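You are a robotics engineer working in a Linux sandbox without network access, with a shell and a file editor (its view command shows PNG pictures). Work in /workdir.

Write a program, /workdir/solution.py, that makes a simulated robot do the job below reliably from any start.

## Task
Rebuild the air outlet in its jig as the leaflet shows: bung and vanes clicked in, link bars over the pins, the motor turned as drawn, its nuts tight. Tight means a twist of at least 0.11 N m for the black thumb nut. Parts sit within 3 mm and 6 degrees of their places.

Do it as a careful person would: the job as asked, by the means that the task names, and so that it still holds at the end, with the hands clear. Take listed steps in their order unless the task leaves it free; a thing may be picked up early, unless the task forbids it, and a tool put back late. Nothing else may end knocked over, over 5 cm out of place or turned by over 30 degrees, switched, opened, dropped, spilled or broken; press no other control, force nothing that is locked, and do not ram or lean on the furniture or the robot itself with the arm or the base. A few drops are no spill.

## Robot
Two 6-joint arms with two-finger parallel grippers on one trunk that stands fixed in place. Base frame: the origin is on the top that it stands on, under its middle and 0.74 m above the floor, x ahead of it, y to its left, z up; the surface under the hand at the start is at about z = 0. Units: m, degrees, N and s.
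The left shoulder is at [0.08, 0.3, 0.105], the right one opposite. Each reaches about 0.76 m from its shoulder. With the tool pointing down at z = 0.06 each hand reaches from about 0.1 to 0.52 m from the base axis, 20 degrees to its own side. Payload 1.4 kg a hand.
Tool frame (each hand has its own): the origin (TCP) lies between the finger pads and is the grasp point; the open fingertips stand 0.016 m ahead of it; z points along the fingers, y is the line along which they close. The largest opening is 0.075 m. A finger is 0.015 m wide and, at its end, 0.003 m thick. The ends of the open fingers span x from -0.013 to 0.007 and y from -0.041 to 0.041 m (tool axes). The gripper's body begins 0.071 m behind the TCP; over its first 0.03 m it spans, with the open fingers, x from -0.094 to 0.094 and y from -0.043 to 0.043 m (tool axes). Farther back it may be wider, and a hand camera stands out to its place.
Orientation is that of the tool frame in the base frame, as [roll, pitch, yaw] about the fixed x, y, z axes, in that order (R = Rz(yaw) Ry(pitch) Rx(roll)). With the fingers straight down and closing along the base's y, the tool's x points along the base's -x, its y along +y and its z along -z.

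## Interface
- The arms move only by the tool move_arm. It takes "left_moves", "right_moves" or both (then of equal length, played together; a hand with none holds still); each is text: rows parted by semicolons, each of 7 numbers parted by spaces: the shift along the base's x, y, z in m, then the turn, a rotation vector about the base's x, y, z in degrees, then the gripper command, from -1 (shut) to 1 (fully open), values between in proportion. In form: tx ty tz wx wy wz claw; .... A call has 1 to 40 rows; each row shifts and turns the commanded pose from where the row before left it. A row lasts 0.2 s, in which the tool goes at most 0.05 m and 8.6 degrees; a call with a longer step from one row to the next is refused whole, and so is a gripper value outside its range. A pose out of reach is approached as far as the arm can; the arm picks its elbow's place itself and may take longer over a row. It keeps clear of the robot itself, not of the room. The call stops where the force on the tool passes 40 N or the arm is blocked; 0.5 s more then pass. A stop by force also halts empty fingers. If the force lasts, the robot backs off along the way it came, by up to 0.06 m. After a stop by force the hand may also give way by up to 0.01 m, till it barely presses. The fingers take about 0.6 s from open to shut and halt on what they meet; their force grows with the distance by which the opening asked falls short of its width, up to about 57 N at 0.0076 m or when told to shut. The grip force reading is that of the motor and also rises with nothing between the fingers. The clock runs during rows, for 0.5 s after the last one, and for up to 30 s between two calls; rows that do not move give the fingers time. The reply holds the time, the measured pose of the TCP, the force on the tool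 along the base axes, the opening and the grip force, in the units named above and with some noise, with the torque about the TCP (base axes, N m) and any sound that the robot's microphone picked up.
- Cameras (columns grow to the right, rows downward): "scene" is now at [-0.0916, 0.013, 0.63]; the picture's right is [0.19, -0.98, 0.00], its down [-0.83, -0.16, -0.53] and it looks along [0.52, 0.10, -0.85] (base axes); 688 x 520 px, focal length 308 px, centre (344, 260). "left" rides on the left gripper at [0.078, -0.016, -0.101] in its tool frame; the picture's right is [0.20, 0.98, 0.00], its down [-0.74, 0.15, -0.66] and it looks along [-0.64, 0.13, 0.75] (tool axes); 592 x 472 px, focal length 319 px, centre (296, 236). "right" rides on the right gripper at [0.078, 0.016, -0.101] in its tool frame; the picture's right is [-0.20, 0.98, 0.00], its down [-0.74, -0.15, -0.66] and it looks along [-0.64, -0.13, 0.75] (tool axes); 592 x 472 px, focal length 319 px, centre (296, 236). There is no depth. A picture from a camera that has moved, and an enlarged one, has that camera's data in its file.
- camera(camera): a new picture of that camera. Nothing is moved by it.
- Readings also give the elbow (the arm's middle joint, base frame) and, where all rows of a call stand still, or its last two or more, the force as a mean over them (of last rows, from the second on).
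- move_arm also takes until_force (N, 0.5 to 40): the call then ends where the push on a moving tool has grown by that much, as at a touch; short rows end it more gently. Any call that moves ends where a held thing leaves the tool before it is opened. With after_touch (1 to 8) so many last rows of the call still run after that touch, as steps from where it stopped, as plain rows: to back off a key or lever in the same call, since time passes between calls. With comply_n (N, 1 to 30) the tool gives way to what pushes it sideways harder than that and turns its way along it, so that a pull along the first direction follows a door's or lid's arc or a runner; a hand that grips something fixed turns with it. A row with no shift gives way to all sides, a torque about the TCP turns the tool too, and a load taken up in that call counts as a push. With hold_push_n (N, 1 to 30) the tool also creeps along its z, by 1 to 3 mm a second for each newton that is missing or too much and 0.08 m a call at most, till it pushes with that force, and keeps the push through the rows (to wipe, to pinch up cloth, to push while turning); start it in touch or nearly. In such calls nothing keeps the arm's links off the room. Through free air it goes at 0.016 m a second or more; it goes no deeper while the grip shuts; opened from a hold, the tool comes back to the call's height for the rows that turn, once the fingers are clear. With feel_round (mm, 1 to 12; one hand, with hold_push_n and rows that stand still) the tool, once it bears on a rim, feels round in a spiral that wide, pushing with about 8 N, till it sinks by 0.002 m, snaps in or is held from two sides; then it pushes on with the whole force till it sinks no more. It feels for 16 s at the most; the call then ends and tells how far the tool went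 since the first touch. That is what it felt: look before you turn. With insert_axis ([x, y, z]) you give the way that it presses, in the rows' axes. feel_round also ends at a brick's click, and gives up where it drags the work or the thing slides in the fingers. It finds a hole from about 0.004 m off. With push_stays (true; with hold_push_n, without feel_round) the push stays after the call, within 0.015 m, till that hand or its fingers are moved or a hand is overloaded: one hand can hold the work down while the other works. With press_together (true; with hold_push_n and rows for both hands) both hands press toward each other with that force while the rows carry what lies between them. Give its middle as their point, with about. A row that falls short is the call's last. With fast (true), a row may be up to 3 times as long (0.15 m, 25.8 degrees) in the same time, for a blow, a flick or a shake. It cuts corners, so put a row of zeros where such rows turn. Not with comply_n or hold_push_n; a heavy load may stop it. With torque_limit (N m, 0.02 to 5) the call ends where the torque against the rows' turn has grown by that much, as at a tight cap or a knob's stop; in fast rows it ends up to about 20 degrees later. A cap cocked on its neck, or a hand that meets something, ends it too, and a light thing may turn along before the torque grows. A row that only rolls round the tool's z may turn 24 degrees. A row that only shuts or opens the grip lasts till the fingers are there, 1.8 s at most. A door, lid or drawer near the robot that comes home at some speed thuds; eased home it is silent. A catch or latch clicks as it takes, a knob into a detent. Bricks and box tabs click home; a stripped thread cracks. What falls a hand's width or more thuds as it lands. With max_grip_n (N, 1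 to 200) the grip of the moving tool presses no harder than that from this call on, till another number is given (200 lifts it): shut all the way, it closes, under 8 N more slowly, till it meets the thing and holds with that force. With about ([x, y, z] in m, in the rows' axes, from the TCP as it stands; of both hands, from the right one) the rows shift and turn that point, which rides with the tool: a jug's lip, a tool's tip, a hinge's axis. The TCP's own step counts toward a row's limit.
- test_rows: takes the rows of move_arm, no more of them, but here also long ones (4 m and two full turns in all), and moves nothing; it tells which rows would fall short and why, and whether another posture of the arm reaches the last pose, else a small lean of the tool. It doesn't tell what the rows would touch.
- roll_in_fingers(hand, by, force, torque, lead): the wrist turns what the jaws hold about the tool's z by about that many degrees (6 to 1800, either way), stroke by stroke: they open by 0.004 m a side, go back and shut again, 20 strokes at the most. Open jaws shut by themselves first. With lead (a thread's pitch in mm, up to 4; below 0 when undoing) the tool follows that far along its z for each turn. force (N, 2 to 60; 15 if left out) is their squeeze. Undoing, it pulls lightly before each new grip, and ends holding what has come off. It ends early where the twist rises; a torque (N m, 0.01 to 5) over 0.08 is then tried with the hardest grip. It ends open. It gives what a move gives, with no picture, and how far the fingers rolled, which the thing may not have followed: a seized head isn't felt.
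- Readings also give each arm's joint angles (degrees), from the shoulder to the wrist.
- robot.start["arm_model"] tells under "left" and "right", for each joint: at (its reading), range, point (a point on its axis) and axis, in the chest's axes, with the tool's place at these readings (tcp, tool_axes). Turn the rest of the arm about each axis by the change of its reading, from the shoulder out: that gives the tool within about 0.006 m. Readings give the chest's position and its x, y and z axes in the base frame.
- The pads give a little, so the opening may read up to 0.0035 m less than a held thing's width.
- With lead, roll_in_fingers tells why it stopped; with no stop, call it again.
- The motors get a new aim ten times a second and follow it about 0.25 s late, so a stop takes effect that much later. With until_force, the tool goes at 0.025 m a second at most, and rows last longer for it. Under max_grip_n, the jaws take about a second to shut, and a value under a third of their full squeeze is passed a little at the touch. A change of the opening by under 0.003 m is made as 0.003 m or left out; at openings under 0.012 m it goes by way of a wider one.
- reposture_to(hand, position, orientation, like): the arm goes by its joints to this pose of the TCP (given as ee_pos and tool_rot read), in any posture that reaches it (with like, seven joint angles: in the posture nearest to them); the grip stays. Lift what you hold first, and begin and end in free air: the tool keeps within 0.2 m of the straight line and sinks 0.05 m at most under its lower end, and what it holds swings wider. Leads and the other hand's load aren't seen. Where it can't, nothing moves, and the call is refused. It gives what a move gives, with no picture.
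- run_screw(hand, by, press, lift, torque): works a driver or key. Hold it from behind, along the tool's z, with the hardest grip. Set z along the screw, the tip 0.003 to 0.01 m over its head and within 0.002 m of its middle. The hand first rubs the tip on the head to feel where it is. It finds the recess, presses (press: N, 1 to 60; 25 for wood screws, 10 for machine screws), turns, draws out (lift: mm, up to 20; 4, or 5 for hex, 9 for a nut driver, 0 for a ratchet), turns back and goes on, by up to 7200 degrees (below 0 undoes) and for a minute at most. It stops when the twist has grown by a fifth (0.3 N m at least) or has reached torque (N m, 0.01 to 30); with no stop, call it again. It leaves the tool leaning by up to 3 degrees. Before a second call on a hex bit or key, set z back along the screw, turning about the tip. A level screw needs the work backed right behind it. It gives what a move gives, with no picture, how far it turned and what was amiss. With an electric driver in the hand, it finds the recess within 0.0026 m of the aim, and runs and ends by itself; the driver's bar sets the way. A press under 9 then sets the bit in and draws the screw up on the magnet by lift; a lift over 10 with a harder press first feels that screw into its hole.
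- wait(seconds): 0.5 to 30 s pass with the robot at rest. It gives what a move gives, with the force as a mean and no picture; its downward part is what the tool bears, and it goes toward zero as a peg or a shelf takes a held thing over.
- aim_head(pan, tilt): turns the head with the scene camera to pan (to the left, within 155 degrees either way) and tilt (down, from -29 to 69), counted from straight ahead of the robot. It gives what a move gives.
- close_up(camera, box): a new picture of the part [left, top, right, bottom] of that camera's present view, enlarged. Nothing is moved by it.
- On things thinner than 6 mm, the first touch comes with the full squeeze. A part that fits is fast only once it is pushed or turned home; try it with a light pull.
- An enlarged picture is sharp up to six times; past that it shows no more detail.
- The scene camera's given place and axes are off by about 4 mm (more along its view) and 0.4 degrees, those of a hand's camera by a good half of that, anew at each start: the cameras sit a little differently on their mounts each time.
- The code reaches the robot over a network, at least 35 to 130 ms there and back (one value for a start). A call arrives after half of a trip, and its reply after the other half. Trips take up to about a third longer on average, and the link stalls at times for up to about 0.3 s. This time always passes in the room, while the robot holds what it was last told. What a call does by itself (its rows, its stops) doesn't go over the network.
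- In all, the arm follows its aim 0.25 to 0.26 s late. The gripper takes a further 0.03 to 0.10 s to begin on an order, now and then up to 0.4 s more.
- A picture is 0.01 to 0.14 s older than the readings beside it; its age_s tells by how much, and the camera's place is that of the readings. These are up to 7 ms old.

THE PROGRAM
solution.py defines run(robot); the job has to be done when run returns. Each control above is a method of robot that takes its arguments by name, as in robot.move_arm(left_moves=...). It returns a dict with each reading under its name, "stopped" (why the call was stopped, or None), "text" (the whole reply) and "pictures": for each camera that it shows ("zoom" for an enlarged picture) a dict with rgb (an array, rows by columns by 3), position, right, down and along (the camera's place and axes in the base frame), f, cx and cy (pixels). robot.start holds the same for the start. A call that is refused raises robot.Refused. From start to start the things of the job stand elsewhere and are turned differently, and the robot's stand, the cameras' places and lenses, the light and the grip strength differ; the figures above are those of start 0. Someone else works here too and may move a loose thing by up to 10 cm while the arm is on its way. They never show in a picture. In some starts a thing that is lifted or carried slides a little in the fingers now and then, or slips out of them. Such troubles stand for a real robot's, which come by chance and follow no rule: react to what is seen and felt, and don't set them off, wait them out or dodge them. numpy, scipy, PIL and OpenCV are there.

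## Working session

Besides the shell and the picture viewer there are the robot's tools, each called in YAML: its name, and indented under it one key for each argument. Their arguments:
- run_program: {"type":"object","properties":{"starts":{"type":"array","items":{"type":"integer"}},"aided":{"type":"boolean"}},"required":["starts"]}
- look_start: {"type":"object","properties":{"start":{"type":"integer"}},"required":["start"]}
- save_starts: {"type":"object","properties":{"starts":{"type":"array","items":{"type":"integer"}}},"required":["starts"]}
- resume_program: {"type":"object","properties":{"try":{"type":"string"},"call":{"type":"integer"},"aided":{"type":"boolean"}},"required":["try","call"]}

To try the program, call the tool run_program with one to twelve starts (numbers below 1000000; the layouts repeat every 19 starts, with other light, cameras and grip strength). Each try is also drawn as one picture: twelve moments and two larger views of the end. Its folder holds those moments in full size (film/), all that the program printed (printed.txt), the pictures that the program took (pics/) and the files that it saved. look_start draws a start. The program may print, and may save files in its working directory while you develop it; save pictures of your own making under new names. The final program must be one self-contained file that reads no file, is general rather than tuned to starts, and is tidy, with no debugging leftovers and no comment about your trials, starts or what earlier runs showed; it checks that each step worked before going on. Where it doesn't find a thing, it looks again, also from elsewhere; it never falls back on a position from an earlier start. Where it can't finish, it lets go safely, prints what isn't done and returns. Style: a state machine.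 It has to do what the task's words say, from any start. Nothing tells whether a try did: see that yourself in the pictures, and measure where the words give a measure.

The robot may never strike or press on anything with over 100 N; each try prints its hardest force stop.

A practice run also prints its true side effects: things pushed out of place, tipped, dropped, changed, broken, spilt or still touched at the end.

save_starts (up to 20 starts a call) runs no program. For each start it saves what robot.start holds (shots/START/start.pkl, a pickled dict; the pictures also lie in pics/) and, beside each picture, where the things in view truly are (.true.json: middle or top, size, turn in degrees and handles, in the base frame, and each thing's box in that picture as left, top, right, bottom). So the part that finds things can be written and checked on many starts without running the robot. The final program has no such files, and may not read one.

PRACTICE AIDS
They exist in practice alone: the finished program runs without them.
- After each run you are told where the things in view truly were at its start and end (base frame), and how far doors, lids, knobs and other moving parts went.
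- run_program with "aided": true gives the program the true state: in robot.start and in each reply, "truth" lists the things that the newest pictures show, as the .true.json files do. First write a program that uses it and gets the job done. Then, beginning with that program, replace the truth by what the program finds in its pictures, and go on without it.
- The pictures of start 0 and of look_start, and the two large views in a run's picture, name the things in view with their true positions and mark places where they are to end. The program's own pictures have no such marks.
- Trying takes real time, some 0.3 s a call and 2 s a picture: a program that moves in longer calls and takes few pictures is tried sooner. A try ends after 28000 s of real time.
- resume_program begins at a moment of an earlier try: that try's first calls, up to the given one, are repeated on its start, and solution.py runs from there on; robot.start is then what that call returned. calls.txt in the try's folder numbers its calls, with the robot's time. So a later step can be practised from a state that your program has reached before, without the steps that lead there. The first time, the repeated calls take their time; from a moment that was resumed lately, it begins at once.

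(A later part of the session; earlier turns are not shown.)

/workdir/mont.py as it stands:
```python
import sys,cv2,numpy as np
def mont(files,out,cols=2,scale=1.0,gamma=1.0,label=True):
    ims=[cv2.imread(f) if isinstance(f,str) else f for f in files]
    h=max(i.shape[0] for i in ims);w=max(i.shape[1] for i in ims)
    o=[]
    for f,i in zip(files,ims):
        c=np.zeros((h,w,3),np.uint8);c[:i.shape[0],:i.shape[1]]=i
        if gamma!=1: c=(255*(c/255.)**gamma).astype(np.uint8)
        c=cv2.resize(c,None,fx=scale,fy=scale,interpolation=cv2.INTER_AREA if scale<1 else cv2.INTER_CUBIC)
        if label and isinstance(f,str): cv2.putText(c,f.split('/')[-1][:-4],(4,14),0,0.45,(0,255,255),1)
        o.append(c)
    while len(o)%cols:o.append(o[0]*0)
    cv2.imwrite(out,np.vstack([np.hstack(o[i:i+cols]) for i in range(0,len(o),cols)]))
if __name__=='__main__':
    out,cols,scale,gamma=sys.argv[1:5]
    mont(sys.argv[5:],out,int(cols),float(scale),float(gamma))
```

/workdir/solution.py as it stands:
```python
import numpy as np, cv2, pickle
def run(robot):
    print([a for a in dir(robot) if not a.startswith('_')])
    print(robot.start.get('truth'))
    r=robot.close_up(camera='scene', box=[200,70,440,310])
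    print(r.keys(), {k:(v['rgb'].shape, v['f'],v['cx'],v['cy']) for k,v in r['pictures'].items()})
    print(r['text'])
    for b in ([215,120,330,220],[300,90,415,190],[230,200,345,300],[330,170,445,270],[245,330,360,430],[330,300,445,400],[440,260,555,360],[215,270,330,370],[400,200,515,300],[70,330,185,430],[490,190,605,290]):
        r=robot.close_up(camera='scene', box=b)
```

View /workdir/tmp/a.png

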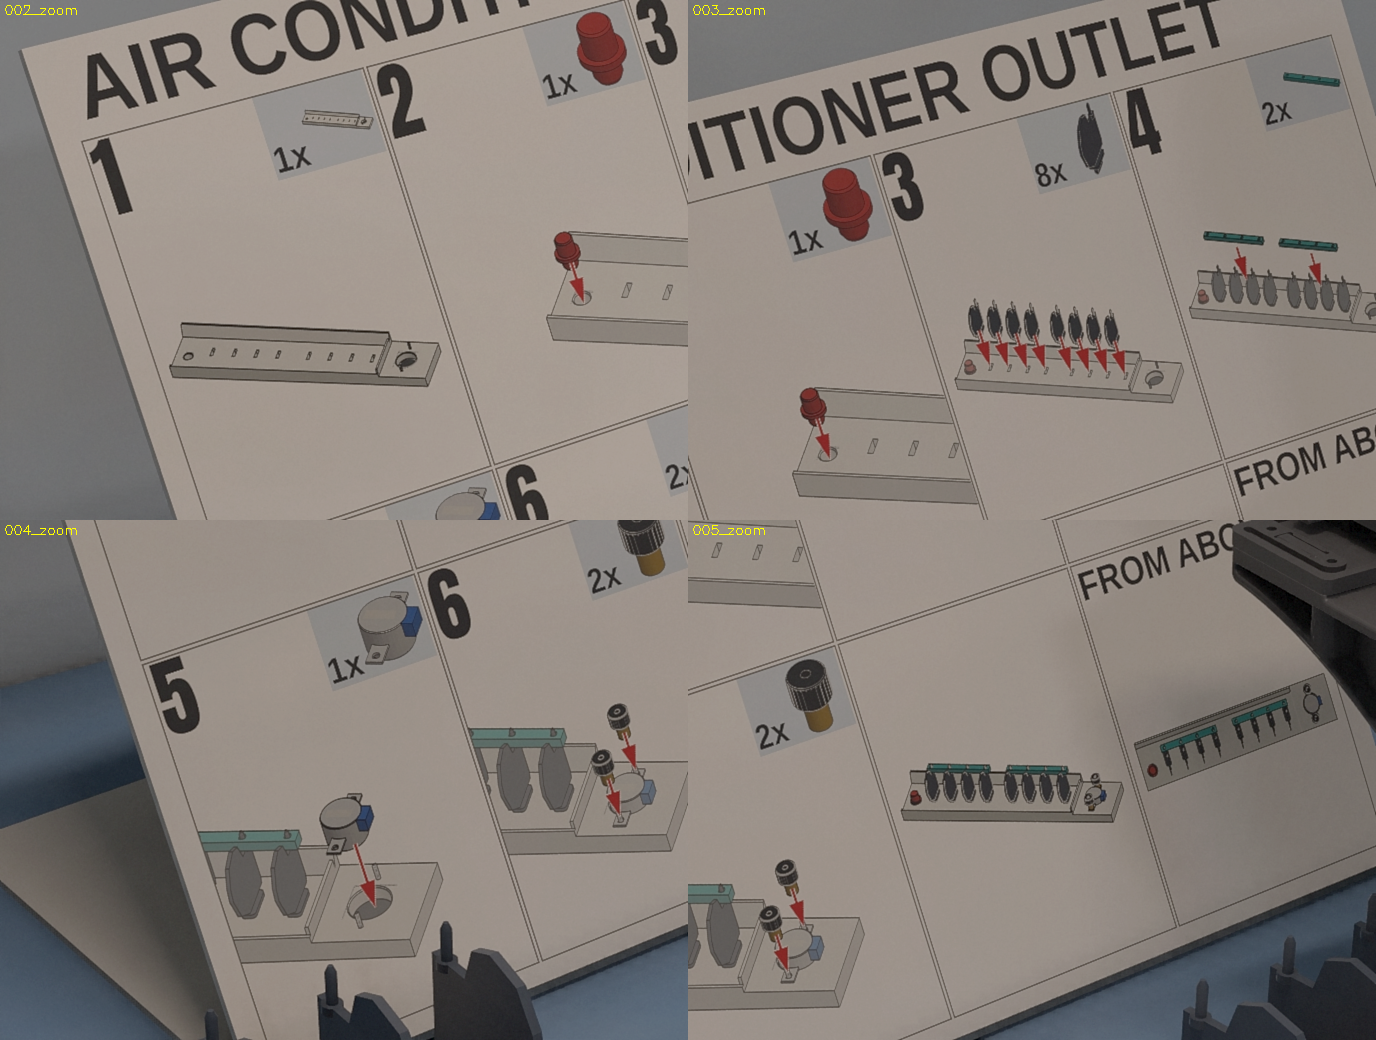

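View /workdir/tmp/b.png

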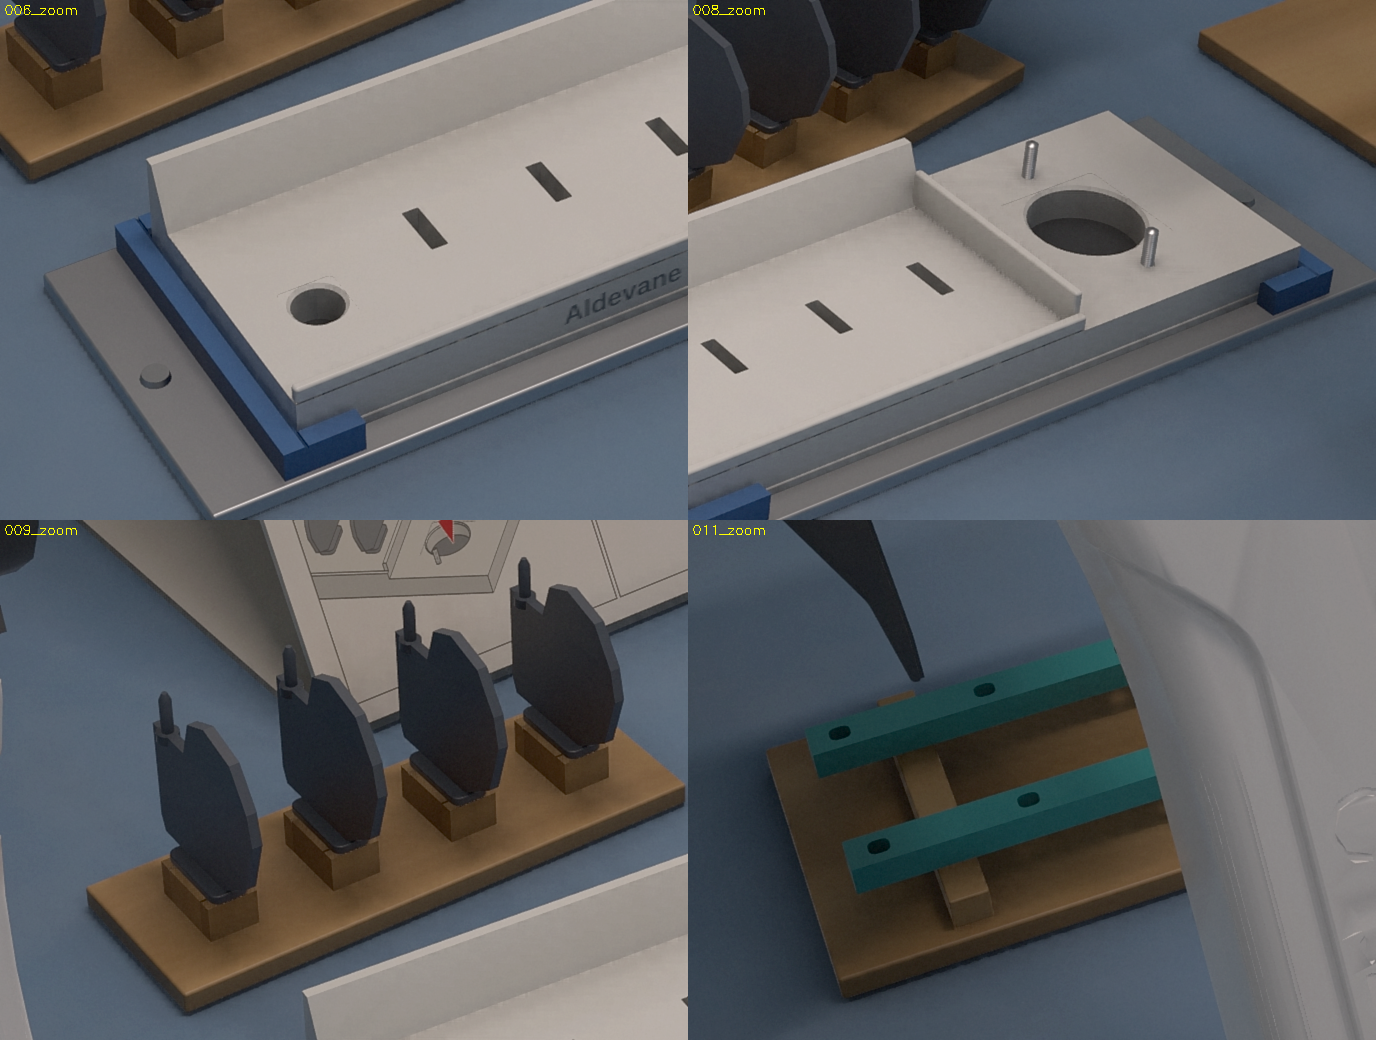

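```bash
cd /workdir; python3 - <<'EOF'
import pickle,numpy as np
P={0:(362,160),1:(335,128),2:(298,172),3:(320,106),4:(232,234),5:(300,115),6:(410,145),7:(422,118),8:(260,147),9:(325,230),10:(395,103),11:(357,130),12:(300,260),13:(210,222),14:(293,215),15:(238,140),16:(330,157),17:(295,118),18:(437,112)}
out=[]
for i in range(19):
    s=pickle.load(open(f'shots/{i}/start.pkl','rb'))
    out.append((s['pictures']['scene']['position'].tolist(),P[i]))
open('solution.py','w').write(f'''
import numpy as np
T={out}
def run(robot):
    p=robot.start['pictures']['scene']['position']
    c=min(T,key=lambda t:np.linalg.norm(np.array(t[0])-p))[1]
    robot.close_up(camera='scene',box=[c[0]-57,c[1]-43,c[0]+57,c[1]+43])
    print([ (t['name'],t['centre'],t['yaw']) for t in robot.start.get('truth',[]) if 'frame' in t['name']])
''')
EOF
```

```text
(no output)
```

run_program:
  starts: [0,1,2,3,4,5]
  aided: true

```text
start 0: the program ran to its end; ended at 0 s after 1 calls; force stops 0; side effects: none; picture: runs/003_start0/film.png
truly, at the start (base frame, m): link bar middle [0.384, 0.477, 0.021], turned -112.0 degrees; link bar middle [0.43, 0.459, 0.021], turned -112.0 degrees; swing motor middle [0.371, -0.34, 0.019], turned -14.0 degrees; air vane middle [0.475, 0.282, 0.042], turned -95.0 degrees; air vane middle [0.471, 0.242, 0.042], turned -95.0 degrees; air vane middle [0.467, 0.202, 0.042], turned -95.0 degrees; air vane middle [0.464, 0.162, 0.042], turned -95.0 degrees; air vane middle [0.434, -0.113, 0.042], turned -96.0 degrees; air vane middle [0.43, -0.153, 0.042], turned -96.0 degrees; air vane middle [0.426, -0.193, 0.042], turned -96.0 degrees; air vane middle [0.422, -0.233, 0.042], turned -96.0 degrees; black thumb nut middle [0.236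, -0.189, 0.009], turned -10.0 degrees; black thumb nut middle [0.506, -0.105, 0.009], turned 124.0 degrees; drain bung middle [0.521, -0.312, 0.013], turned 178.0 degrees; motor board middle [0.402, -0.36, 0.01], turned -90.0 degrees; vane board middle [0.473, 0.222, 0.01], turned -95.0 degrees
truly, at the end (base frame, m): link bar middle [0.384, 0.477, 0.021], turned -112.0 degrees; link bar middle [0.43, 0.459, 0.021], turned -112.0 degrees; swing motor middle [0.371, -0.34, 0.019], turned -14.0 degrees; air vane middle [0.475, 0.282, 0.042], turned -95.0 degrees; air vane middle [0.471, 0.242, 0.042], turned -95.0 degrees; air vane middle [0.467, 0.202, 0.042], turned -95.0 degrees; air vane middle [0.464, 0.162, 0.042], turned -95.0 degrees; air vane middle [0.434, -0.113, 0.042], turned -96.0 degrees; air vane middle [0.43, -0.153, 0.042], turned -96.0 degrees; air vane middle [0.426, -0.193, 0.042], turned -96.0 degrees; air vane middle [0.422, -0.233, 0.042], turned -96.0 degrees; black thumb nut middle [0.236, -0.189, 0.009], turned -10.0 degrees; black thumb nut middle [0.506, -0.105, 0.009], turned 124.0 degrees; drain bung middle [0.521, -0.312, 0.013], turned 178.0 degrees; motor board middle [0.402, -0.36, 0.01], turned -90.0 degrees; vane board middle [0.473, 0.222, 0.01], turned -95.0 degrees
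[]

start 1: the program ran to its end; ended at 0 s after 1 calls; force stops 0; side effects: none; picture: runs/003_start1/film.png
truly, at the start (base frame, m): link bar middle [0.233, 0.342, 0.021], turned -70.0 degrees; link bar middle [0.281, 0.359, 0.021], turned -70.0 degrees; swing motor middle [0.397, -0.396, 0.011], turned 163.0 degrees; air vane middle [0.394, 0.11, 0.042], turned -103.0 degrees; air vane middle [0.385, 0.071, 0.042], turned -103.0 degrees; air vane middle [0.376, 0.032, 0.042], turned -103.0 degrees; air vane middle [0.368, -0.007, 0.042], turned -103.0 degrees; air vane middle [0.4, -0.19, 0.042], turned -73.0 degrees; air vane middle [0.412, -0.228, 0.042], turned -73.0 degrees; air vane middle [0.424, -0.266, 0.042], turned -73.0 degrees; air vane middle [0.436, -0.304, 0.042], turned -73.0 degrees; black thumb nut middle [0.38, -0.542, 0.009], turned -173.0 degrees; black thumb nut middle [0.53, -0.315, 0.009], turned -64.0 degrees; drain bung middle [0.201, -0.367, 0.013], turned 72.0 degrees; motor board middle [0.293, -0.42, 0.01], turned -90.0 degrees; link board middle [0.257, 0.35, 0.009], turned -70.0 degrees
truly, at the end (base frame, m): link bar middle [0.233, 0.342, 0.021], turned -70.0 degrees; link bar middle [0.281, 0.359, 0.021], turned -70.0 degrees; swing motor middle [0.397, -0.396, 0.011], turned 163.0 degrees; air vane middle [0.394, 0.11, 0.042], turned -103.0 degrees; air vane middle [0.385, 0.071, 0.042], turned -103.0 degrees; air vane middle [0.376, 0.032, 0.042], turned -103.0 degrees; air vane middle [0.368, -0.007, 0.042], turned -103.0 degrees; air vane middle [0.4, -0.19, 0.042], turned -73.0 degrees; air vane middle [0.412, -0.228, 0.042], turned -73.0 degrees; air vane middle [0.424, -0.266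, 0.042], turned -73.0 degrees; air vane middle [0.436, -0.304, 0.042], turned -73.0 degrees; black thumb nut middle [0.38, -0.542, 0.009], turned -173.0 degrees; black thumb nut middle [0.53, -0.315, 0.009], turned -64.0 degrees; drain bung middle [0.201, -0.367, 0.013], turned 72.0 degrees; motor board middle [0.293, -0.42, 0.01], turned -90.0 degrees; link board middle [0.257, 0.35, 0.009], turned -70.0 degrees
[]

start 2: the program ran to its end; ended at 0 s after 1 calls; force stops 0; side effects: none; picture: runs/003_start2/film.png
truly, at the start (base frame, m): link bar middle [0.279, 0.398, 0.021], turned -56.0 degrees; link bar middle [0.321, 0.426, 0.021], turned -56.0 degrees; swing motor middle [0.16, -0.157, 0.011], turned -91.0 degrees; air vane middle [0.418, 0.224, 0.042], turned -80.0 degrees; air vane middle [0.425, 0.185, 0.042], turned -80.0 degrees; air vane middle [0.432, 0.146, 0.042], turned -80.0 degrees; air vane middle [0.44, 0.106, 0.042], turned -80.0 degrees; air vane middle [0.419, -0.053, 0.042], turned -89.0 degrees; air vane middle [0.42, -0.093, 0.042], turned -89.0 degrees; air vane middle [0.421, -0.133, 0.042], turned -89.0 degrees; air vane middle [0.421, -0.173, 0.042], turned -89.0 degrees; black thumb nut middle [0.521, -0.294, 0.009], turned -72.0 degrees; black thumb nut middle [0.396, -0.255, 0.009], turned 112.0 degrees; drain bung middle [0.249, -0.381, 0.021], turned -78.0 degrees; vane board middle [0.433, 0.166, 0.01], turned -80.0 degrees; link board middle [0.3, 0.412, 0.009], turned -56.0 degrees
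truly, at the end (base frame, m): link bar middle [0.279, 0.398, 0.021], turned -56.0 degrees; link bar middle [0.321, 0.426, 0.021], turned -56.0 degrees; swing motor middle [0.16, -0.157, 0.011], turned -91.0 degrees; air vane middle [0.418, 0.224, 0.042], turned -80.0 degrees; air vane middle [0.425, 0.185, 0.042], turned -80.0 degrees; air vane middle [0.432, 0.146, 0.042], turned -80.0 degrees; air vane middle [0.44, 0.106, 0.042], turned -80.0 degrees; air vane middle [0.419, -0.053, 0.042], turned -89.0 degrees; air vane middle [0.42, -0.093, 0.042], turned -89.0 degrees; air vane middle [0.421, -0.133, 0.042], turned -89.0 degrees; air vane middle [0.421, -0.173, 0.042], turned -89.0 degrees; black thumb nut middle [0.521, -0.294, 0.009], turned -72.0 degrees; black thumb nut middle [0.396, -0.255, 0.009], turned 112.0 degrees; drain bung middle [0.249, -0.381, 0.021], turned -78.0 degrees; vane board middle [0.433, 0.166, 0.01], turned -80.0 degrees; link board middle [0.3, 0.412, 0.009], turned -56.0 degrees
[]

start 3: the program ran to its end; ended at 0 s after 1 calls; force stops 0; side effects: none; picture: runs/003_start3/film.png
truly, at the start (base frame, m): link bar middle [0.211, 0.393, 0.021], turned -68.0 degrees; link bar middle [0.258, 0.412, 0.021], turned -68.0 degrees; swing motor middle [0.46, -0.383, 0.011], turned 118.0 degrees; air vane middle [0.434, 0.252, 0.042], turned -83.0 degrees; air vane middle [0.439, 0.212, 0.042], turned -83.0 degrees; air vane middle [0.443, 0.172, 0.042], turned -83.0 degrees; air vane middle [0.448, 0.132, 0.042], turned -83.0 degrees; air vane middle [0.439, -0.135, 0.042], turned -90.0 degrees; air vane middle [0.439, -0.175, 0.042], turned -90.0 degrees; air vane middle [0.439, -0.215, 0.042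], turned -90.0 degrees; air vane middle [0.439, -0.255, 0.042], turned -90.0 degrees; black thumb nut middle [0.506, -0.269, 0.009], turned -146.0 degrees; black thumb nut middle [0.149, -0.205, 0.009], turned -110.0 degrees; drain bung middle [0.401, -0.055, 0.013], turned -26.0 degrees; motor board middle [0.343, -0.37, 0.01], turned -90.0 degrees; vane board middle [0.443, -0.195, 0.01], turned -90.0 degrees
truly, at the end (base frame, m): link bar middle [0.211, 0.393, 0.021], turned -68.0 degrees; link bar middle [0.258, 0.412, 0.021], turned -68.0 degrees; swing motor middle [0.46, -0.383, 0.011], turned 118.0 degrees; air vane middle [0.434, 0.252, 0.042], turned -83.0 degrees; air vane middle [0.439, 0.212, 0.042], turned -83.0 degrees; air vane middle [0.443, 0.172, 0.042], turned -83.0 degrees; air vane middle [0.448, 0.132, 0.042], turned -83.0 degrees; air vane middle [0.439, -0.135, 0.042], turned -90.0 degrees; air vane middle [0.439, -0.175, 0.042], turned -90.0 degrees; air vane middle [0.439, -0.215, 0.042], turned -90.0 degrees; air vane middle [0.439, -0.255, 0.042], turned -90.0 degrees; black thumb nut middle [0.506, -0.269, 0.009], turned -146.0 degrees; black thumb nut middle [0.149, -0.205, 0.009], turned -110.0 degrees; drain bung middle [0.401, -0.055, 0.013], turned -26.0 degrees; motor board middle [0.343, -0.37, 0.01], turned -90.0 degrees; vane board middle [0.443, -0.195, 0.01], turned -90.0 degrees
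[]

start 4: the program ran to its end; ended at 0 s after 1 calls; force stops 0; side effects: none; picture: runs/003_start4/film.png
truly, at the start (base frame, m): link bar middle [0.224, 0.211, 0.021], turned -122.0 degrees; link bar middle [0.267, 0.185, 0.021], turned -122.0 degrees; swing motor middle [0.437, -0.704, 0.011], turned 132.0 degrees; air vane middle [0.43, 0.088, 0.042], turned -87.0 degrees; air vane middle [0.432, 0.048, 0.042], turned -87.0 degrees; air vane middle [0.434, 0.008, 0.042], turned -87.0 degrees; air vane middle [0.436, -0.032, 0.042], turned -87.0 degrees; air vane middle [0.424, -0.238, 0.042], turned -97.0 degrees; air vane middle [0.419, -0.277, 0.042], turned -97.0 degrees; air vane middle [0.415, -0.317, 0.042], turned -97.0 degrees; air vane middle [0.41, -0.357, 0.042], turned -97.0 degrees; black thumb nut middle [0.231, -0.483, 0.009], turned 150.0 degrees; black thumb nut middle [0.085, -0.586, 0.009], turned 59.0 degrees; drain bung middle [0.523, -0.46, 0.013], turned -63.0 degrees; vane board middle [0.421, -0.298, 0.01], turned -97.0 degrees; outlet frame middle [0.318, -0.195, 0.022], turned -90.0 degrees
truly, at the end (base frame, m): link bar middle [0.224, 0.211, 0.021], turned -122.0 degrees; link bar middle [0.267, 0.185, 0.021], turned -122.0 degrees; swing motor middle [0.437, -0.704, 0.011], turned 132.0 degrees; air vane middle [0.43, 0.088, 0.042], turned -87.0 degrees; air vane middle [0.432, 0.048, 0.042], turned -87.0 degrees; air vane middle [0.434, 0.008, 0.042], turned -87.0 degrees; air vane middle [0.436, -0.032, 0.042], turned -87.0 degrees; air vane middle [0.424, -0.238, 0.042], turned -97.0 degrees; air vane middle [0.419, -0.277, 0.042], turned -97.0 degrees; air vane middle [0.415, -0.317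, 0.042], turned -97.0 degrees; air vane middle [0.41, -0.357, 0.042], turned -97.0 degrees; black thumb nut middle [0.231, -0.483, 0.009], turned 150.0 degrees; black thumb nut middle [0.085, -0.586, 0.009], turned 59.0 degrees; drain bung middle [0.523, -0.46, 0.013], turned -63.0 degrees; vane board middle [0.421, -0.298, 0.01], turned -97.0 degrees; outlet frame middle [0.318, -0.195, 0.022], turned -90.0 degrees
[('outlet frame', [0.318, -0.195, 0.022], -90.0)]

start 5: the program ran to its end; ended at 0 s after 1 calls; force stops 0; side effects: none; picture: runs/003_start5/film.png
truly, at the start (base frame, m): link bar middle [0.306, 0.484, 0.021], turned -71.0 degrees; link bar middle [0.353, 0.5, 0.021], turned -71.0 degrees; swing motor middle [0.456, -0.262, 0.011], turned 32.0 degrees; air vane middle [0.384, 0.352, 0.042], turned -72.0 degrees; air vane middle [0.396, 0.314, 0.042], turned -72.0 degrees; air vane middle [0.408, 0.275, 0.042], turned -72.0 degrees; air vane middle [0.42, 0.237, 0.042], turned -72.0 degrees; air vane middle [0.391, 0.043, 0.042], turned -83.0 degrees; air vane middle [0.396, 0.004, 0.042], turned -83.0 degrees; air vane middle [0.402, -0.036, 0.042], turned -83.0 degrees; air vane middle [0.407, -0.076, 0.042], turned -83.0 degrees; black thumb nut middle [0.157, 0.035, 0.009], turned -89.0 degrees; black thumb nut middle [0.095, -0.018, 0.009], turned -157.0 degrees; drain bung middle [0.463, -0.134, 0.013], turned 147.0 degrees; vane board middle [0.406, 0.296, 0.01], turned -72.0 degrees; motor board middle [0.293, -0.27, 0.01], turned -90.0 degrees
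truly, at the end (base frame, m): link bar middle [0.306, 0.484, 0.021], turned -71.0 degrees; link bar middle [0.353, 0.5, 0.021], turned -71.0 degrees; swing motor middle [0.456, -0.262, 0.011], turned 32.0 degrees; air vane middle [0.384, 0.352, 0.042], turned -72.0 degrees; air vane middle [0.396, 0.314, 0.042], turned -72.0 degrees; air vane middle [0.408, 0.275, 0.042], turned -72.0 degrees; air vane middle [0.42, 0.237, 0.042], turned -72.0 degrees; air vane middle [0.391, 0.043, 0.042], turned -83.0 degrees; air vane middle [0.396, 0.004, 0.042], turned -83.0 degrees; air vane middle [0.402, -0.036, 0.042], turned -83.0 degrees; air vane middle [0.407, -0.076, 0.042], turned -83.0 degrees; black thumb nut middle [0.157, 0.035, 0.009], turned -89.0 degrees; black thumb nut middle [0.095, -0.018, 0.009], turned -157.0 degrees; drain bung middle [0.463, -0.134, 0.013], turned 147.0 degrees; vane board middle [0.406, 0.296, 0.01], turned -72.0 degrees; motor board middle [0.293, -0.27, 0.01], turned -90.0 degrees
[]
```

```bash
cd /workdir; ls runs
```

```text
002_start12
003_start0
003_start1
003_start2
003_start3
003_start4
003_start5
```

```bash
cd /workdir; python3 mont.py tmp/a.png 3 0.65 0.7 runs/003_start*/pics/001_zoom.png
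```

```text
(no output)
```

View /workdir/tmp/a.png

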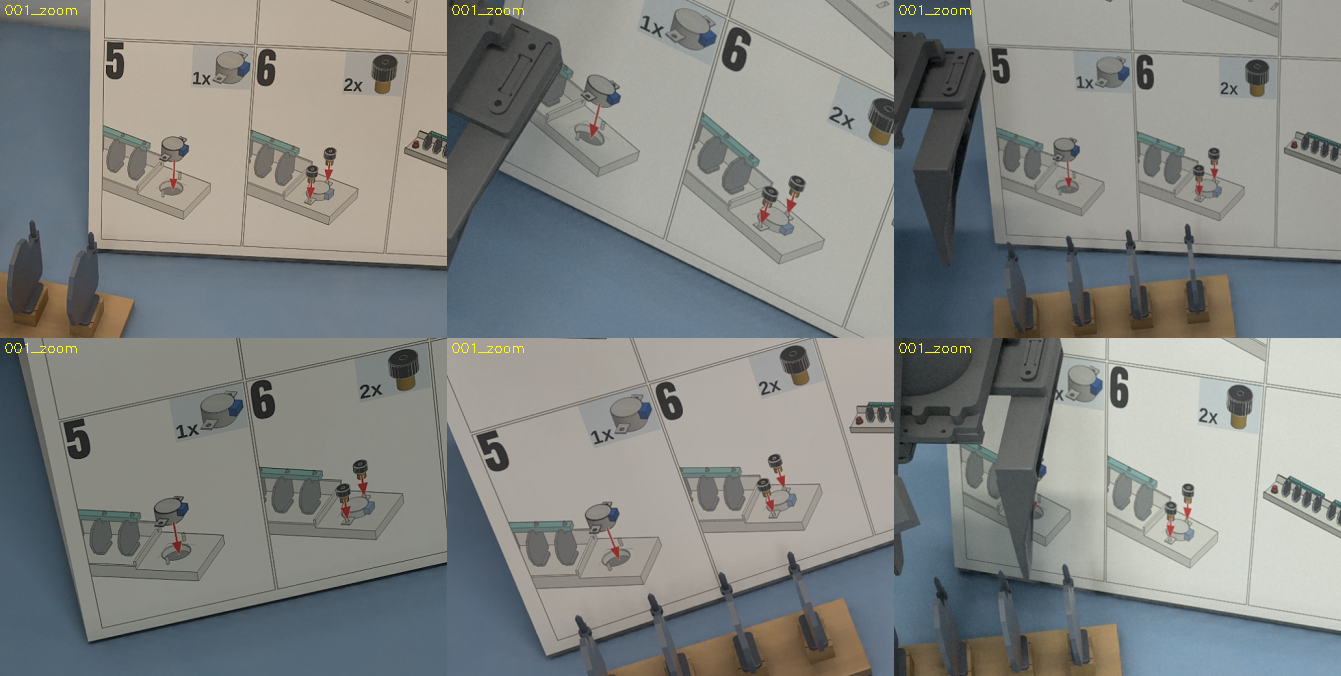

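```bash
cd /workdir; cat > lib0.py <<'EOF'
import numpy as np, cv2, pickle, time
from scipy.spatial.transform import Rotation as Rot
DOWN=np.diag([-1.,1,-1])
def RV(v): return Rot.from_rotvec(np.radians(v)).as_matrix()
def rv(R): return np.degrees(Rot.from_matrix(R).as_rotvec())
def pose(r,h): return np.array(r[h+'_ee_pos']), Rot.from_euler('xyz',r[h+'_tool_rot'],degrees=True).as_matrix()
def ori(yaw=0,tilt=0): return RV([0,0,yaw])@RV([0,-tilt,0])@DOWN
class Dev:
    def __init__(s,robot):
        s.robot=robot; s.r=robot.start; s.log=[('start',{},robot.start)]; s.g={'left':1.,'right':1.}
    def call(s,name,**k):
        t=time.time(); r=getattr(s.robot,name)(**k); r['real']=time.time()-t
        s.log.append((name,k,r))
        if 'left_ee_pos' in r or 'right_ee_pos' in r: s.r={**s.r,**r}
        return r
    def rel(s,h,d=(0,0,0),w=(0,0,0),g=None,step=0.03,n=None,pad=0,**k):
        d=np.array(d,float);w=np.array(w,float)
        if g is not None: s.g[h]=g
        n=n or int(max(1,np.ceil(np.linalg.norm(d)/step),np.ceil(np.linalg.norm(w)/7)))
        rows=[' '.join('%.5f'%x for x in (*(d/n),*(w/n),s.g[h]))]*n+['0 0 0 0 0 0 %.3f'%s.g[h]]*pad
        return s.call('move_arm',**{h+'_moves':';'.join(rows)},**k)
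    def goto(s,h,p,R,**k):
        p0,R0=pose(s.r,h)
        return s.rel(h,np.array(p)-p0,rv(R@R0.T),**k)
    def save(s,name='log.pkl'):
        pickle.dump(s.log,open(name,'wb'))
EOF
cat lib0.py > solution.py; cat >> solution.py <<'EOF'
def run(robot):
    D=Dev(robot)
    r=D.rel('right',(0,0,0)); print(r['text']); print(r.keys(), r['real'])
    def show(h,tag):
        p,R=pose(D.r,h); print(tag,np.round(p*1e3,1),np.round(rv(R@DOWN.T),1),D.r[h+'_ft_force'],D.r['time_s'],round(D.log[-1][2]['real'],2),list(D.log[-1][2].get('pictures',{})))
    for i in range(2): D.rel('right'); show('right','zero')
    D.rel('right',(0,0,0.03)); show('right','up30')
    D.rel('right',(-0.1,0.2,0)); show('right','go')
    for d in [(0.001,0,0)]*4+[(-0.001,0,0)]*5+[(0,0.001,0)]*4+[(0,-0.001,0)]*5+[(0,0,-0.002)]*4+[(0,0,0.002)]*4:
        D.rel('right',d); show('right',str(d))
    r=D.call('test_rows',right_moves='0.3 0 0 0 0 0 1'); print(r['text'])
    r=D.call('camera',camera='right'); print(r['text'],r['real'])
    r=D.call('camera',camera='scene'); 
    r=D.call('close_up',camera='scene',box=[300,150,530,320]); print(r['real'])
    r=D.call('wait',seconds=0.5); print(r['text'],r['real'])
    D.save()
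EOF
```

```text
(no output)
```

run_program:
  starts: [12]

```text
start 12: the program ran to its end; ended at 26 s after 36 calls; force stops 0; side effects: none; picture: runs/004_start12/film.png
truly, at the start (base frame, m): link bar middle [0.425, 0.285, 0.021], turned -92.0 degrees; link bar middle [0.475, 0.283, 0.021], turned -92.0 degrees; air vane middle [0.439, 0.122, 0.042], turned -85.0 degrees; air vane middle [0.443, 0.082, 0.042], turned -85.0 degrees; air vane middle [0.446, 0.042, 0.042], turned -85.0 degrees; air vane middle [0.45, 0.002, 0.042], turned -85.0 degrees; air vane middle [0.408, -0.183, 0.042], turned -79.0 degrees; air vane middle [0.416, -0.223, 0.042], turned -79.0 degrees; air vane middle [0.424, -0.262, 0.042], turned -79.0 degrees; air vane middle [0.431, -0.301, 0.042], turned -79.0 degrees; black thumb nut middle [0.204, -0.027, 0.009], turned 156.0 degrees; black thumb nut middle [0.52, -0.494, 0.009], turned 166.0 degrees; link board middle [0.45, 0.284, 0.009], turned -92.0 degrees; vane board middle [0.424, -0.242, 0.01], turned -79.0 degrees; motor board middle [0.343, -0.47, 0.01], turned -90.0 degrees; outlet frame middle [0.318, -0.095, 0.022], turned -90.0 degrees
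truly, at the end (base frame, m): link bar middle [0.425, 0.285, 0.021], turned -92.0 degrees; link bar middle [0.475, 0.283, 0.021], turned -92.0 degrees; air vane middle [0.439, 0.122, 0.042], turned -85.0 degrees; air vane middle [0.443, 0.082, 0.042], turned -85.0 degrees; air vane middle [0.446, 0.042, 0.042], turned -85.0 degrees; air vane middle [0.45, 0.002, 0.042], turned -85.0 degrees; air vane middle [0.408, -0.183, 0.042], turned -79.0 degrees; air vane middle [0.416, -0.223, 0.042], turned -79.0 degrees; air vane middle [0.424, -0.262, 0.042], turned -79.0 degrees; air vane middle [0.431, -0.301, 0.042], turned -79.0 degrees; black thumb nut middle [0.204, -0.027, 0.009], turned 156.0 degrees; black thumb nut middle [0.52, -0.494, 0.009], turned 166.0 degrees; link board middle [0.45, 0.284, 0.009], turned -92.0 degrees; outlet frame middle [0.318, -0.095, 0.022], turned -90.0 degrees; vane board middle [0.424, -0.242, 0.01], turned -79.0 degrees; vane board middle [0.449, 0.063, 0.01], turned -85.0 degrees
.3] 11.3 0.92 []
(-0.001, 0, 0) [296.2 -93.9 148.4] [0.7 2.2 0.1] [0.3, 1.0, -0.4] 12.1 0.42 []
(0, 0.001, 0) [296.  -93.5 148.4] [ 0.7  2.2 -0. ] [0.3, -0.4, -0.2] 12.8 0.41 []
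(0, 0.001, 0) [295.9 -93.3 148.4] [ 0.7  2.2 -0.1] [0.2, -0.2, -1.6] 13.6 0.42 []
(0, 0.001, 0) [295.9 -93.1 148.4] [ 0.7  2.2 -0.2] [0.2, -1.3, -2.2] 14.3 0.5 []
(0, 0.001, 0) [295.4 -92.4 148.5] [ 0.7  2.2 -0.2] [0.0, -1.3, -1.4] 15.1 0.44 []
(0, -0.001, 0) [295.3 -92.3 148.5] [ 0.7  2.2 -0.2] [0.1, -0.7, -0.9] 15.9 0.43 []
(0, -0.001, 0) [295.4 -92.3 148.6] [ 0.7  2.1 -0.2] [-0.1, 1.0, -0.1] 16.6 0.91 []
(0, -0.001, 0) [295.6 -92.5 148.7] [ 0.7  2.1 -0.2] [0.6, -0.2, 0.4] 17.4 0.42 []
(0, -0.001, 0) [295.7 -92.5 148.7] [ 0.7  2.1 -0.2] [1.7, 0.8, 0.1] 18.1 0.43 []
(0, -0.001, 0) [296.  -92.8 148.7] [ 0.7  2.1 -0.3] [1.4, 0.5, -0.4] 18.9 0.43 []
(0, 0, -0.002) [296.2 -92.8 148.7] [ 0.8  2.  -0.3] [2.9, 1.0, 0.8] 19.7 0.43 []
(0, 0, -0.002) [297.6 -91.9 148.6] [ 1.   1.7 -0.3] [3.0, 1.8, 1.2] 20.4 0.43 []
(0, 0, -0.002) [297.3 -92.2 145.7] [ 0.9  1.9 -0.3] [2.2, 2.1, 2.5] 21.2 0.42 []
(0, 0, -0.002) [297.  -92.3 142.9] [ 0.8  2.  -0.3] [3.8, 1.8, 2.5] 22.0 0.91 []
(0, 0, 0.002) [297.4 -92.2 142.8] [ 0.9  1.9 -0.3] [2.5, 1.6, 1.7] 22.7 0.57 []
(0, 0, 0.002) [297.2 -92.3 142.9] [ 0.9  1.9 -0.3] [2.3, 1.8, -0.7] 23.5 0.52 []
(0, 0, 0.002) [296.8 -92.2 143. ] [ 0.8  2.  -0.3] [-0.1, -0.2, -1.6] 24.2 0.45 []
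(0, 0, 0.002) [296.8 -92.7 143.2] [ 0.8  2.  -0.3] [-1.9, -0.5, -1.6] 25.0 0.41 []
right hand would fall short: row 1 (row 1: joint 4 at its end (1 is at the shoulder); short by 0.251 m and 0.0 degrees; no clear posture reaches the last pose from here)
taken 0.7728955745697021
0.5998528003692627
time_s: 26.3
left_ee_pos: [0.4, 0.2909, 0.1146]
left_tool_rot: [-178.7, 0.3, -179.7]
left_ft_force: [-0.1, 0.8, -0.5]
left_mean force: [0.02, -0.19, -0.17]
left_wrist_torque: [-0.02, 0.01, -0.02]
left_finger_gap: 0.0749
left_finger_force: 0.2
left_joint angles: [0.8, 24.8, 0.0, 76.6, 78.3, 88.7, 1.0]
left_elbow: [0.1909, 0.298, 0.3449]
right_ee_pos: [0.2969, -0.0927, 0.1433]
right_tool_rot: [179.2, -2.0, 179.7]
right_ft_force: [-1.3, -0.6, -2.1]
right_mean force: [-0.99, -0.45, -2.33]
right_wrist_torque: [0.06, 0.0, 0.02]
right_finger_gap: 0.0749
right_finger_force: 0.0
right_joint angles: [35.5, 18.3, 0.0, 79.5, 83.4, 88.2, 35.9]
right_elbow: [0.1441, -0.24, 0.3562]
chest position: [0.0002, -0.0002, 0.1049]
chest axes: [[1.0, 0.0, 0.0], [0.0, 1.0, 0.0], [0.0, 0.0, 1.0]] 0.5086402893066406
```

```bash
cd /workdir; ls runs/004*/ runs/004*/pics | head -30
```

```text
runs/004_start12/:
calls.txt
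film
film.png
log.pkl
pics
printed.txt
solution.py

runs/004_start12/pics:
000_left.json
000_left.png
000_right.json
000_right.png
000_scene.json
000_scene.png
037_right.json
037_right.png
038_scene.json
038_scene.png
039_zoom.json
039_zoom.png
```

```bash
cd /workdir; head -45 runs/004*/printed.txt | cut -c1-700; python3 mont.py tmp/a.png 2 1 0.7 runs/004*/pics/03[79]*.png
```

```text
time_s: 0.8
left_ee_pos: [0.4, 0.2909, 0.1146]
left_tool_rot: [-178.7, 0.3, -179.7]
left_ft_force: [-0.1, 0.8, -0.5]
left_mean force: [0.08, -0.19, 0.29]
left_wrist_torque: [-0.02, -0.02, 0.0]
left_finger_gap: 0.0749
left_finger_force: 0.0
left_joint angles: [0.8, 24.8, 0.0, 76.6, 78.3, 88.7, 1.0]
left_elbow: [0.1909, 0.298, 0.3449]
right_ee_pos: [0.4002, -0.2917, 0.1222]
right_tool_rot: [178.7, -0.4, 179.7]
right_ft_force: [0.1, -0.1, 1.0]
right_mean force: [0.32, -0.19, -0.18]
right_wrist_torque: [0.04, 0.02, -0.01]
right_finger_gap: 0.0749
right_finger_force: 0.1
right_joint angles: [0.6, 25.6, 0.0, 73.8, 80.9, 88.7, 0.9]
right_elbow: [0.1942, -0.2979, 0.343]
right joints allow a turn about the tool's z of: [120.0, -120.0]
chest position: [0.0002, -0.0002, 0.1049]
chest axes: [[1.0, 0.0, 0.0], [0.0, 1.0, 0.0], [0.0, 0.0, 1.0]]
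dict_keys(['stopped', 'text', 'time_s', 'left_ee_pos', 'left_tool_rot', 'left_ft_force', 'left_mean force', 'left_wrist_torque', 'left_finger_gap', 'left_finger_force', 'left_joint angles', 'left_elbow', 'right_ee_pos', 'right_tool_rot', 'right_ft_force', 'right_mean force', 'right_wrist_torque', 'right_finger_gap', 'right_finger_force', 'right_joint angles', 'right_elbow', "right joints allow a turn about the tool's z of", 'chest position', 'chest axes', 'pictures', 'real']) 0.5537209510803223
zero [ 400.2 -291.7  122.2] [ 1.3  0.4 -0.3] [-0.7, -0.3, -0.5] 1.5 0.52 []
zero [ 400.2 -291.7  122.2] [ 1.3  0.4 -0.3] [0.6, 0.5, 0.2] 2.3 0.44 []
up30 [ 405.5 -291.4  151.1] [ 1.3 -2.  -0.3] [-3.7, 0.2, -1.3] 3.1 0.58 []
go [295.8 -95.1 147.7] [0.6 2.3 1. ] [0.7, 0.9, -0.4] 5.2 1.19 []
(0.001, 0, 0) [295.9 -94.4 147.8] [0.6 2.3 0.1] [0.0, 0.3, 0.3] 6.0 0.97 []
(0.001, 0, 0) [296.  -94.5 147.8] [0.6 2.3 0.1] [-1.1, -0.7, -0.9] 6.7 0.52 []
(0.001, 0, 0) [296.3 -94.9 147.8] [ 0.6  2.4 -0. ] [-0.7, -1.0, -1.7] 7.5 0.48 []
(0.001, 0, 0) [296.2 -94.9 147.9] [ 0.6  2.3 -0. ] [-2.6, -1.8, -2.8] 8.3 0.45 []
(-0.001, 0, 0) [296.4 -95.  148.1] [ 0.6  2.3 -0. ] [-2.4, -0.5, -2.7] 9.0 0.44 []
(-0.001, 0, 0) [296.3 -94.2 148.1] [0.7 2.2 0.1] [-1.3, -0.8, -1.8] 9.8 0.45 []
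(-0.001, 0, 0) [296.2 -94.1 148.2] [0.7 2.2 0.1] [-0.7, 0.2, -0.3] 10.5 0.5 []
(-0.001, 0, 0) [296.3 -94.1 148.3] [0.7 2.2 0.1] [0.3, 0.5, 0.3] 11.3 0.92 []
(-0.001, 0, 0) [296.2 -93.9 148.4] [0.7 2.2 0.1] [0.3, 1.0, -0.4] 12.1 0.42 []
(0, 0.001, 0) [296.  -93.5 148.4] [ 0.7  2.2 -0. ] [0.3, -0.4, -0.2] 12.8 0.41 []
(0, 0.001, 0) [295.9 -93.3 148.4] [ 0.7  2.2 -0.1] [0.2, -0.2, -1.6] 13.6 0.42 []
(0, 0.001, 0) [295.9 -93.1 148.4] [ 0.7  2.2 -0.2] [0.2, -1.3, -2.2] 14.3 0.5 []
(0, 0.001, 0) [295.4 -92.4 148.5] [ 0.7  2.2 -0.2] [0.0, -1.3, -1.4] 15.1 0.44 []
(0, -0.001, 0) [295.3 -92.3 148.5] [ 0.7  2.2 -0.2] [0.1, -0.7, -0.9] 15.9 0.43 []
(0, -0.001, 0) [295.4 -92.3 148.6] [ 0.7  2.1 -0.2] [-0.1, 1.0, -0.1] 16.6 0.91 []
(0, -0.001, 0) [295.6 -92.5 148.7] [ 0.7  2.1 -0.2] [0.6, -0.2, 0.4] 17.4 0.42 []
(0, -0.001, 0) [295.7 -92.5 148.7] [ 0.7  2.1 -0.2] [1.7, 0.8, 0.1] 18.1 0.43 []
(0, -0.001, 0) [296.  -92.8 148.7] [ 0.7  2.1 -0.3] [1.4, 0.5, -0.4] 18.9 0.43 []
```

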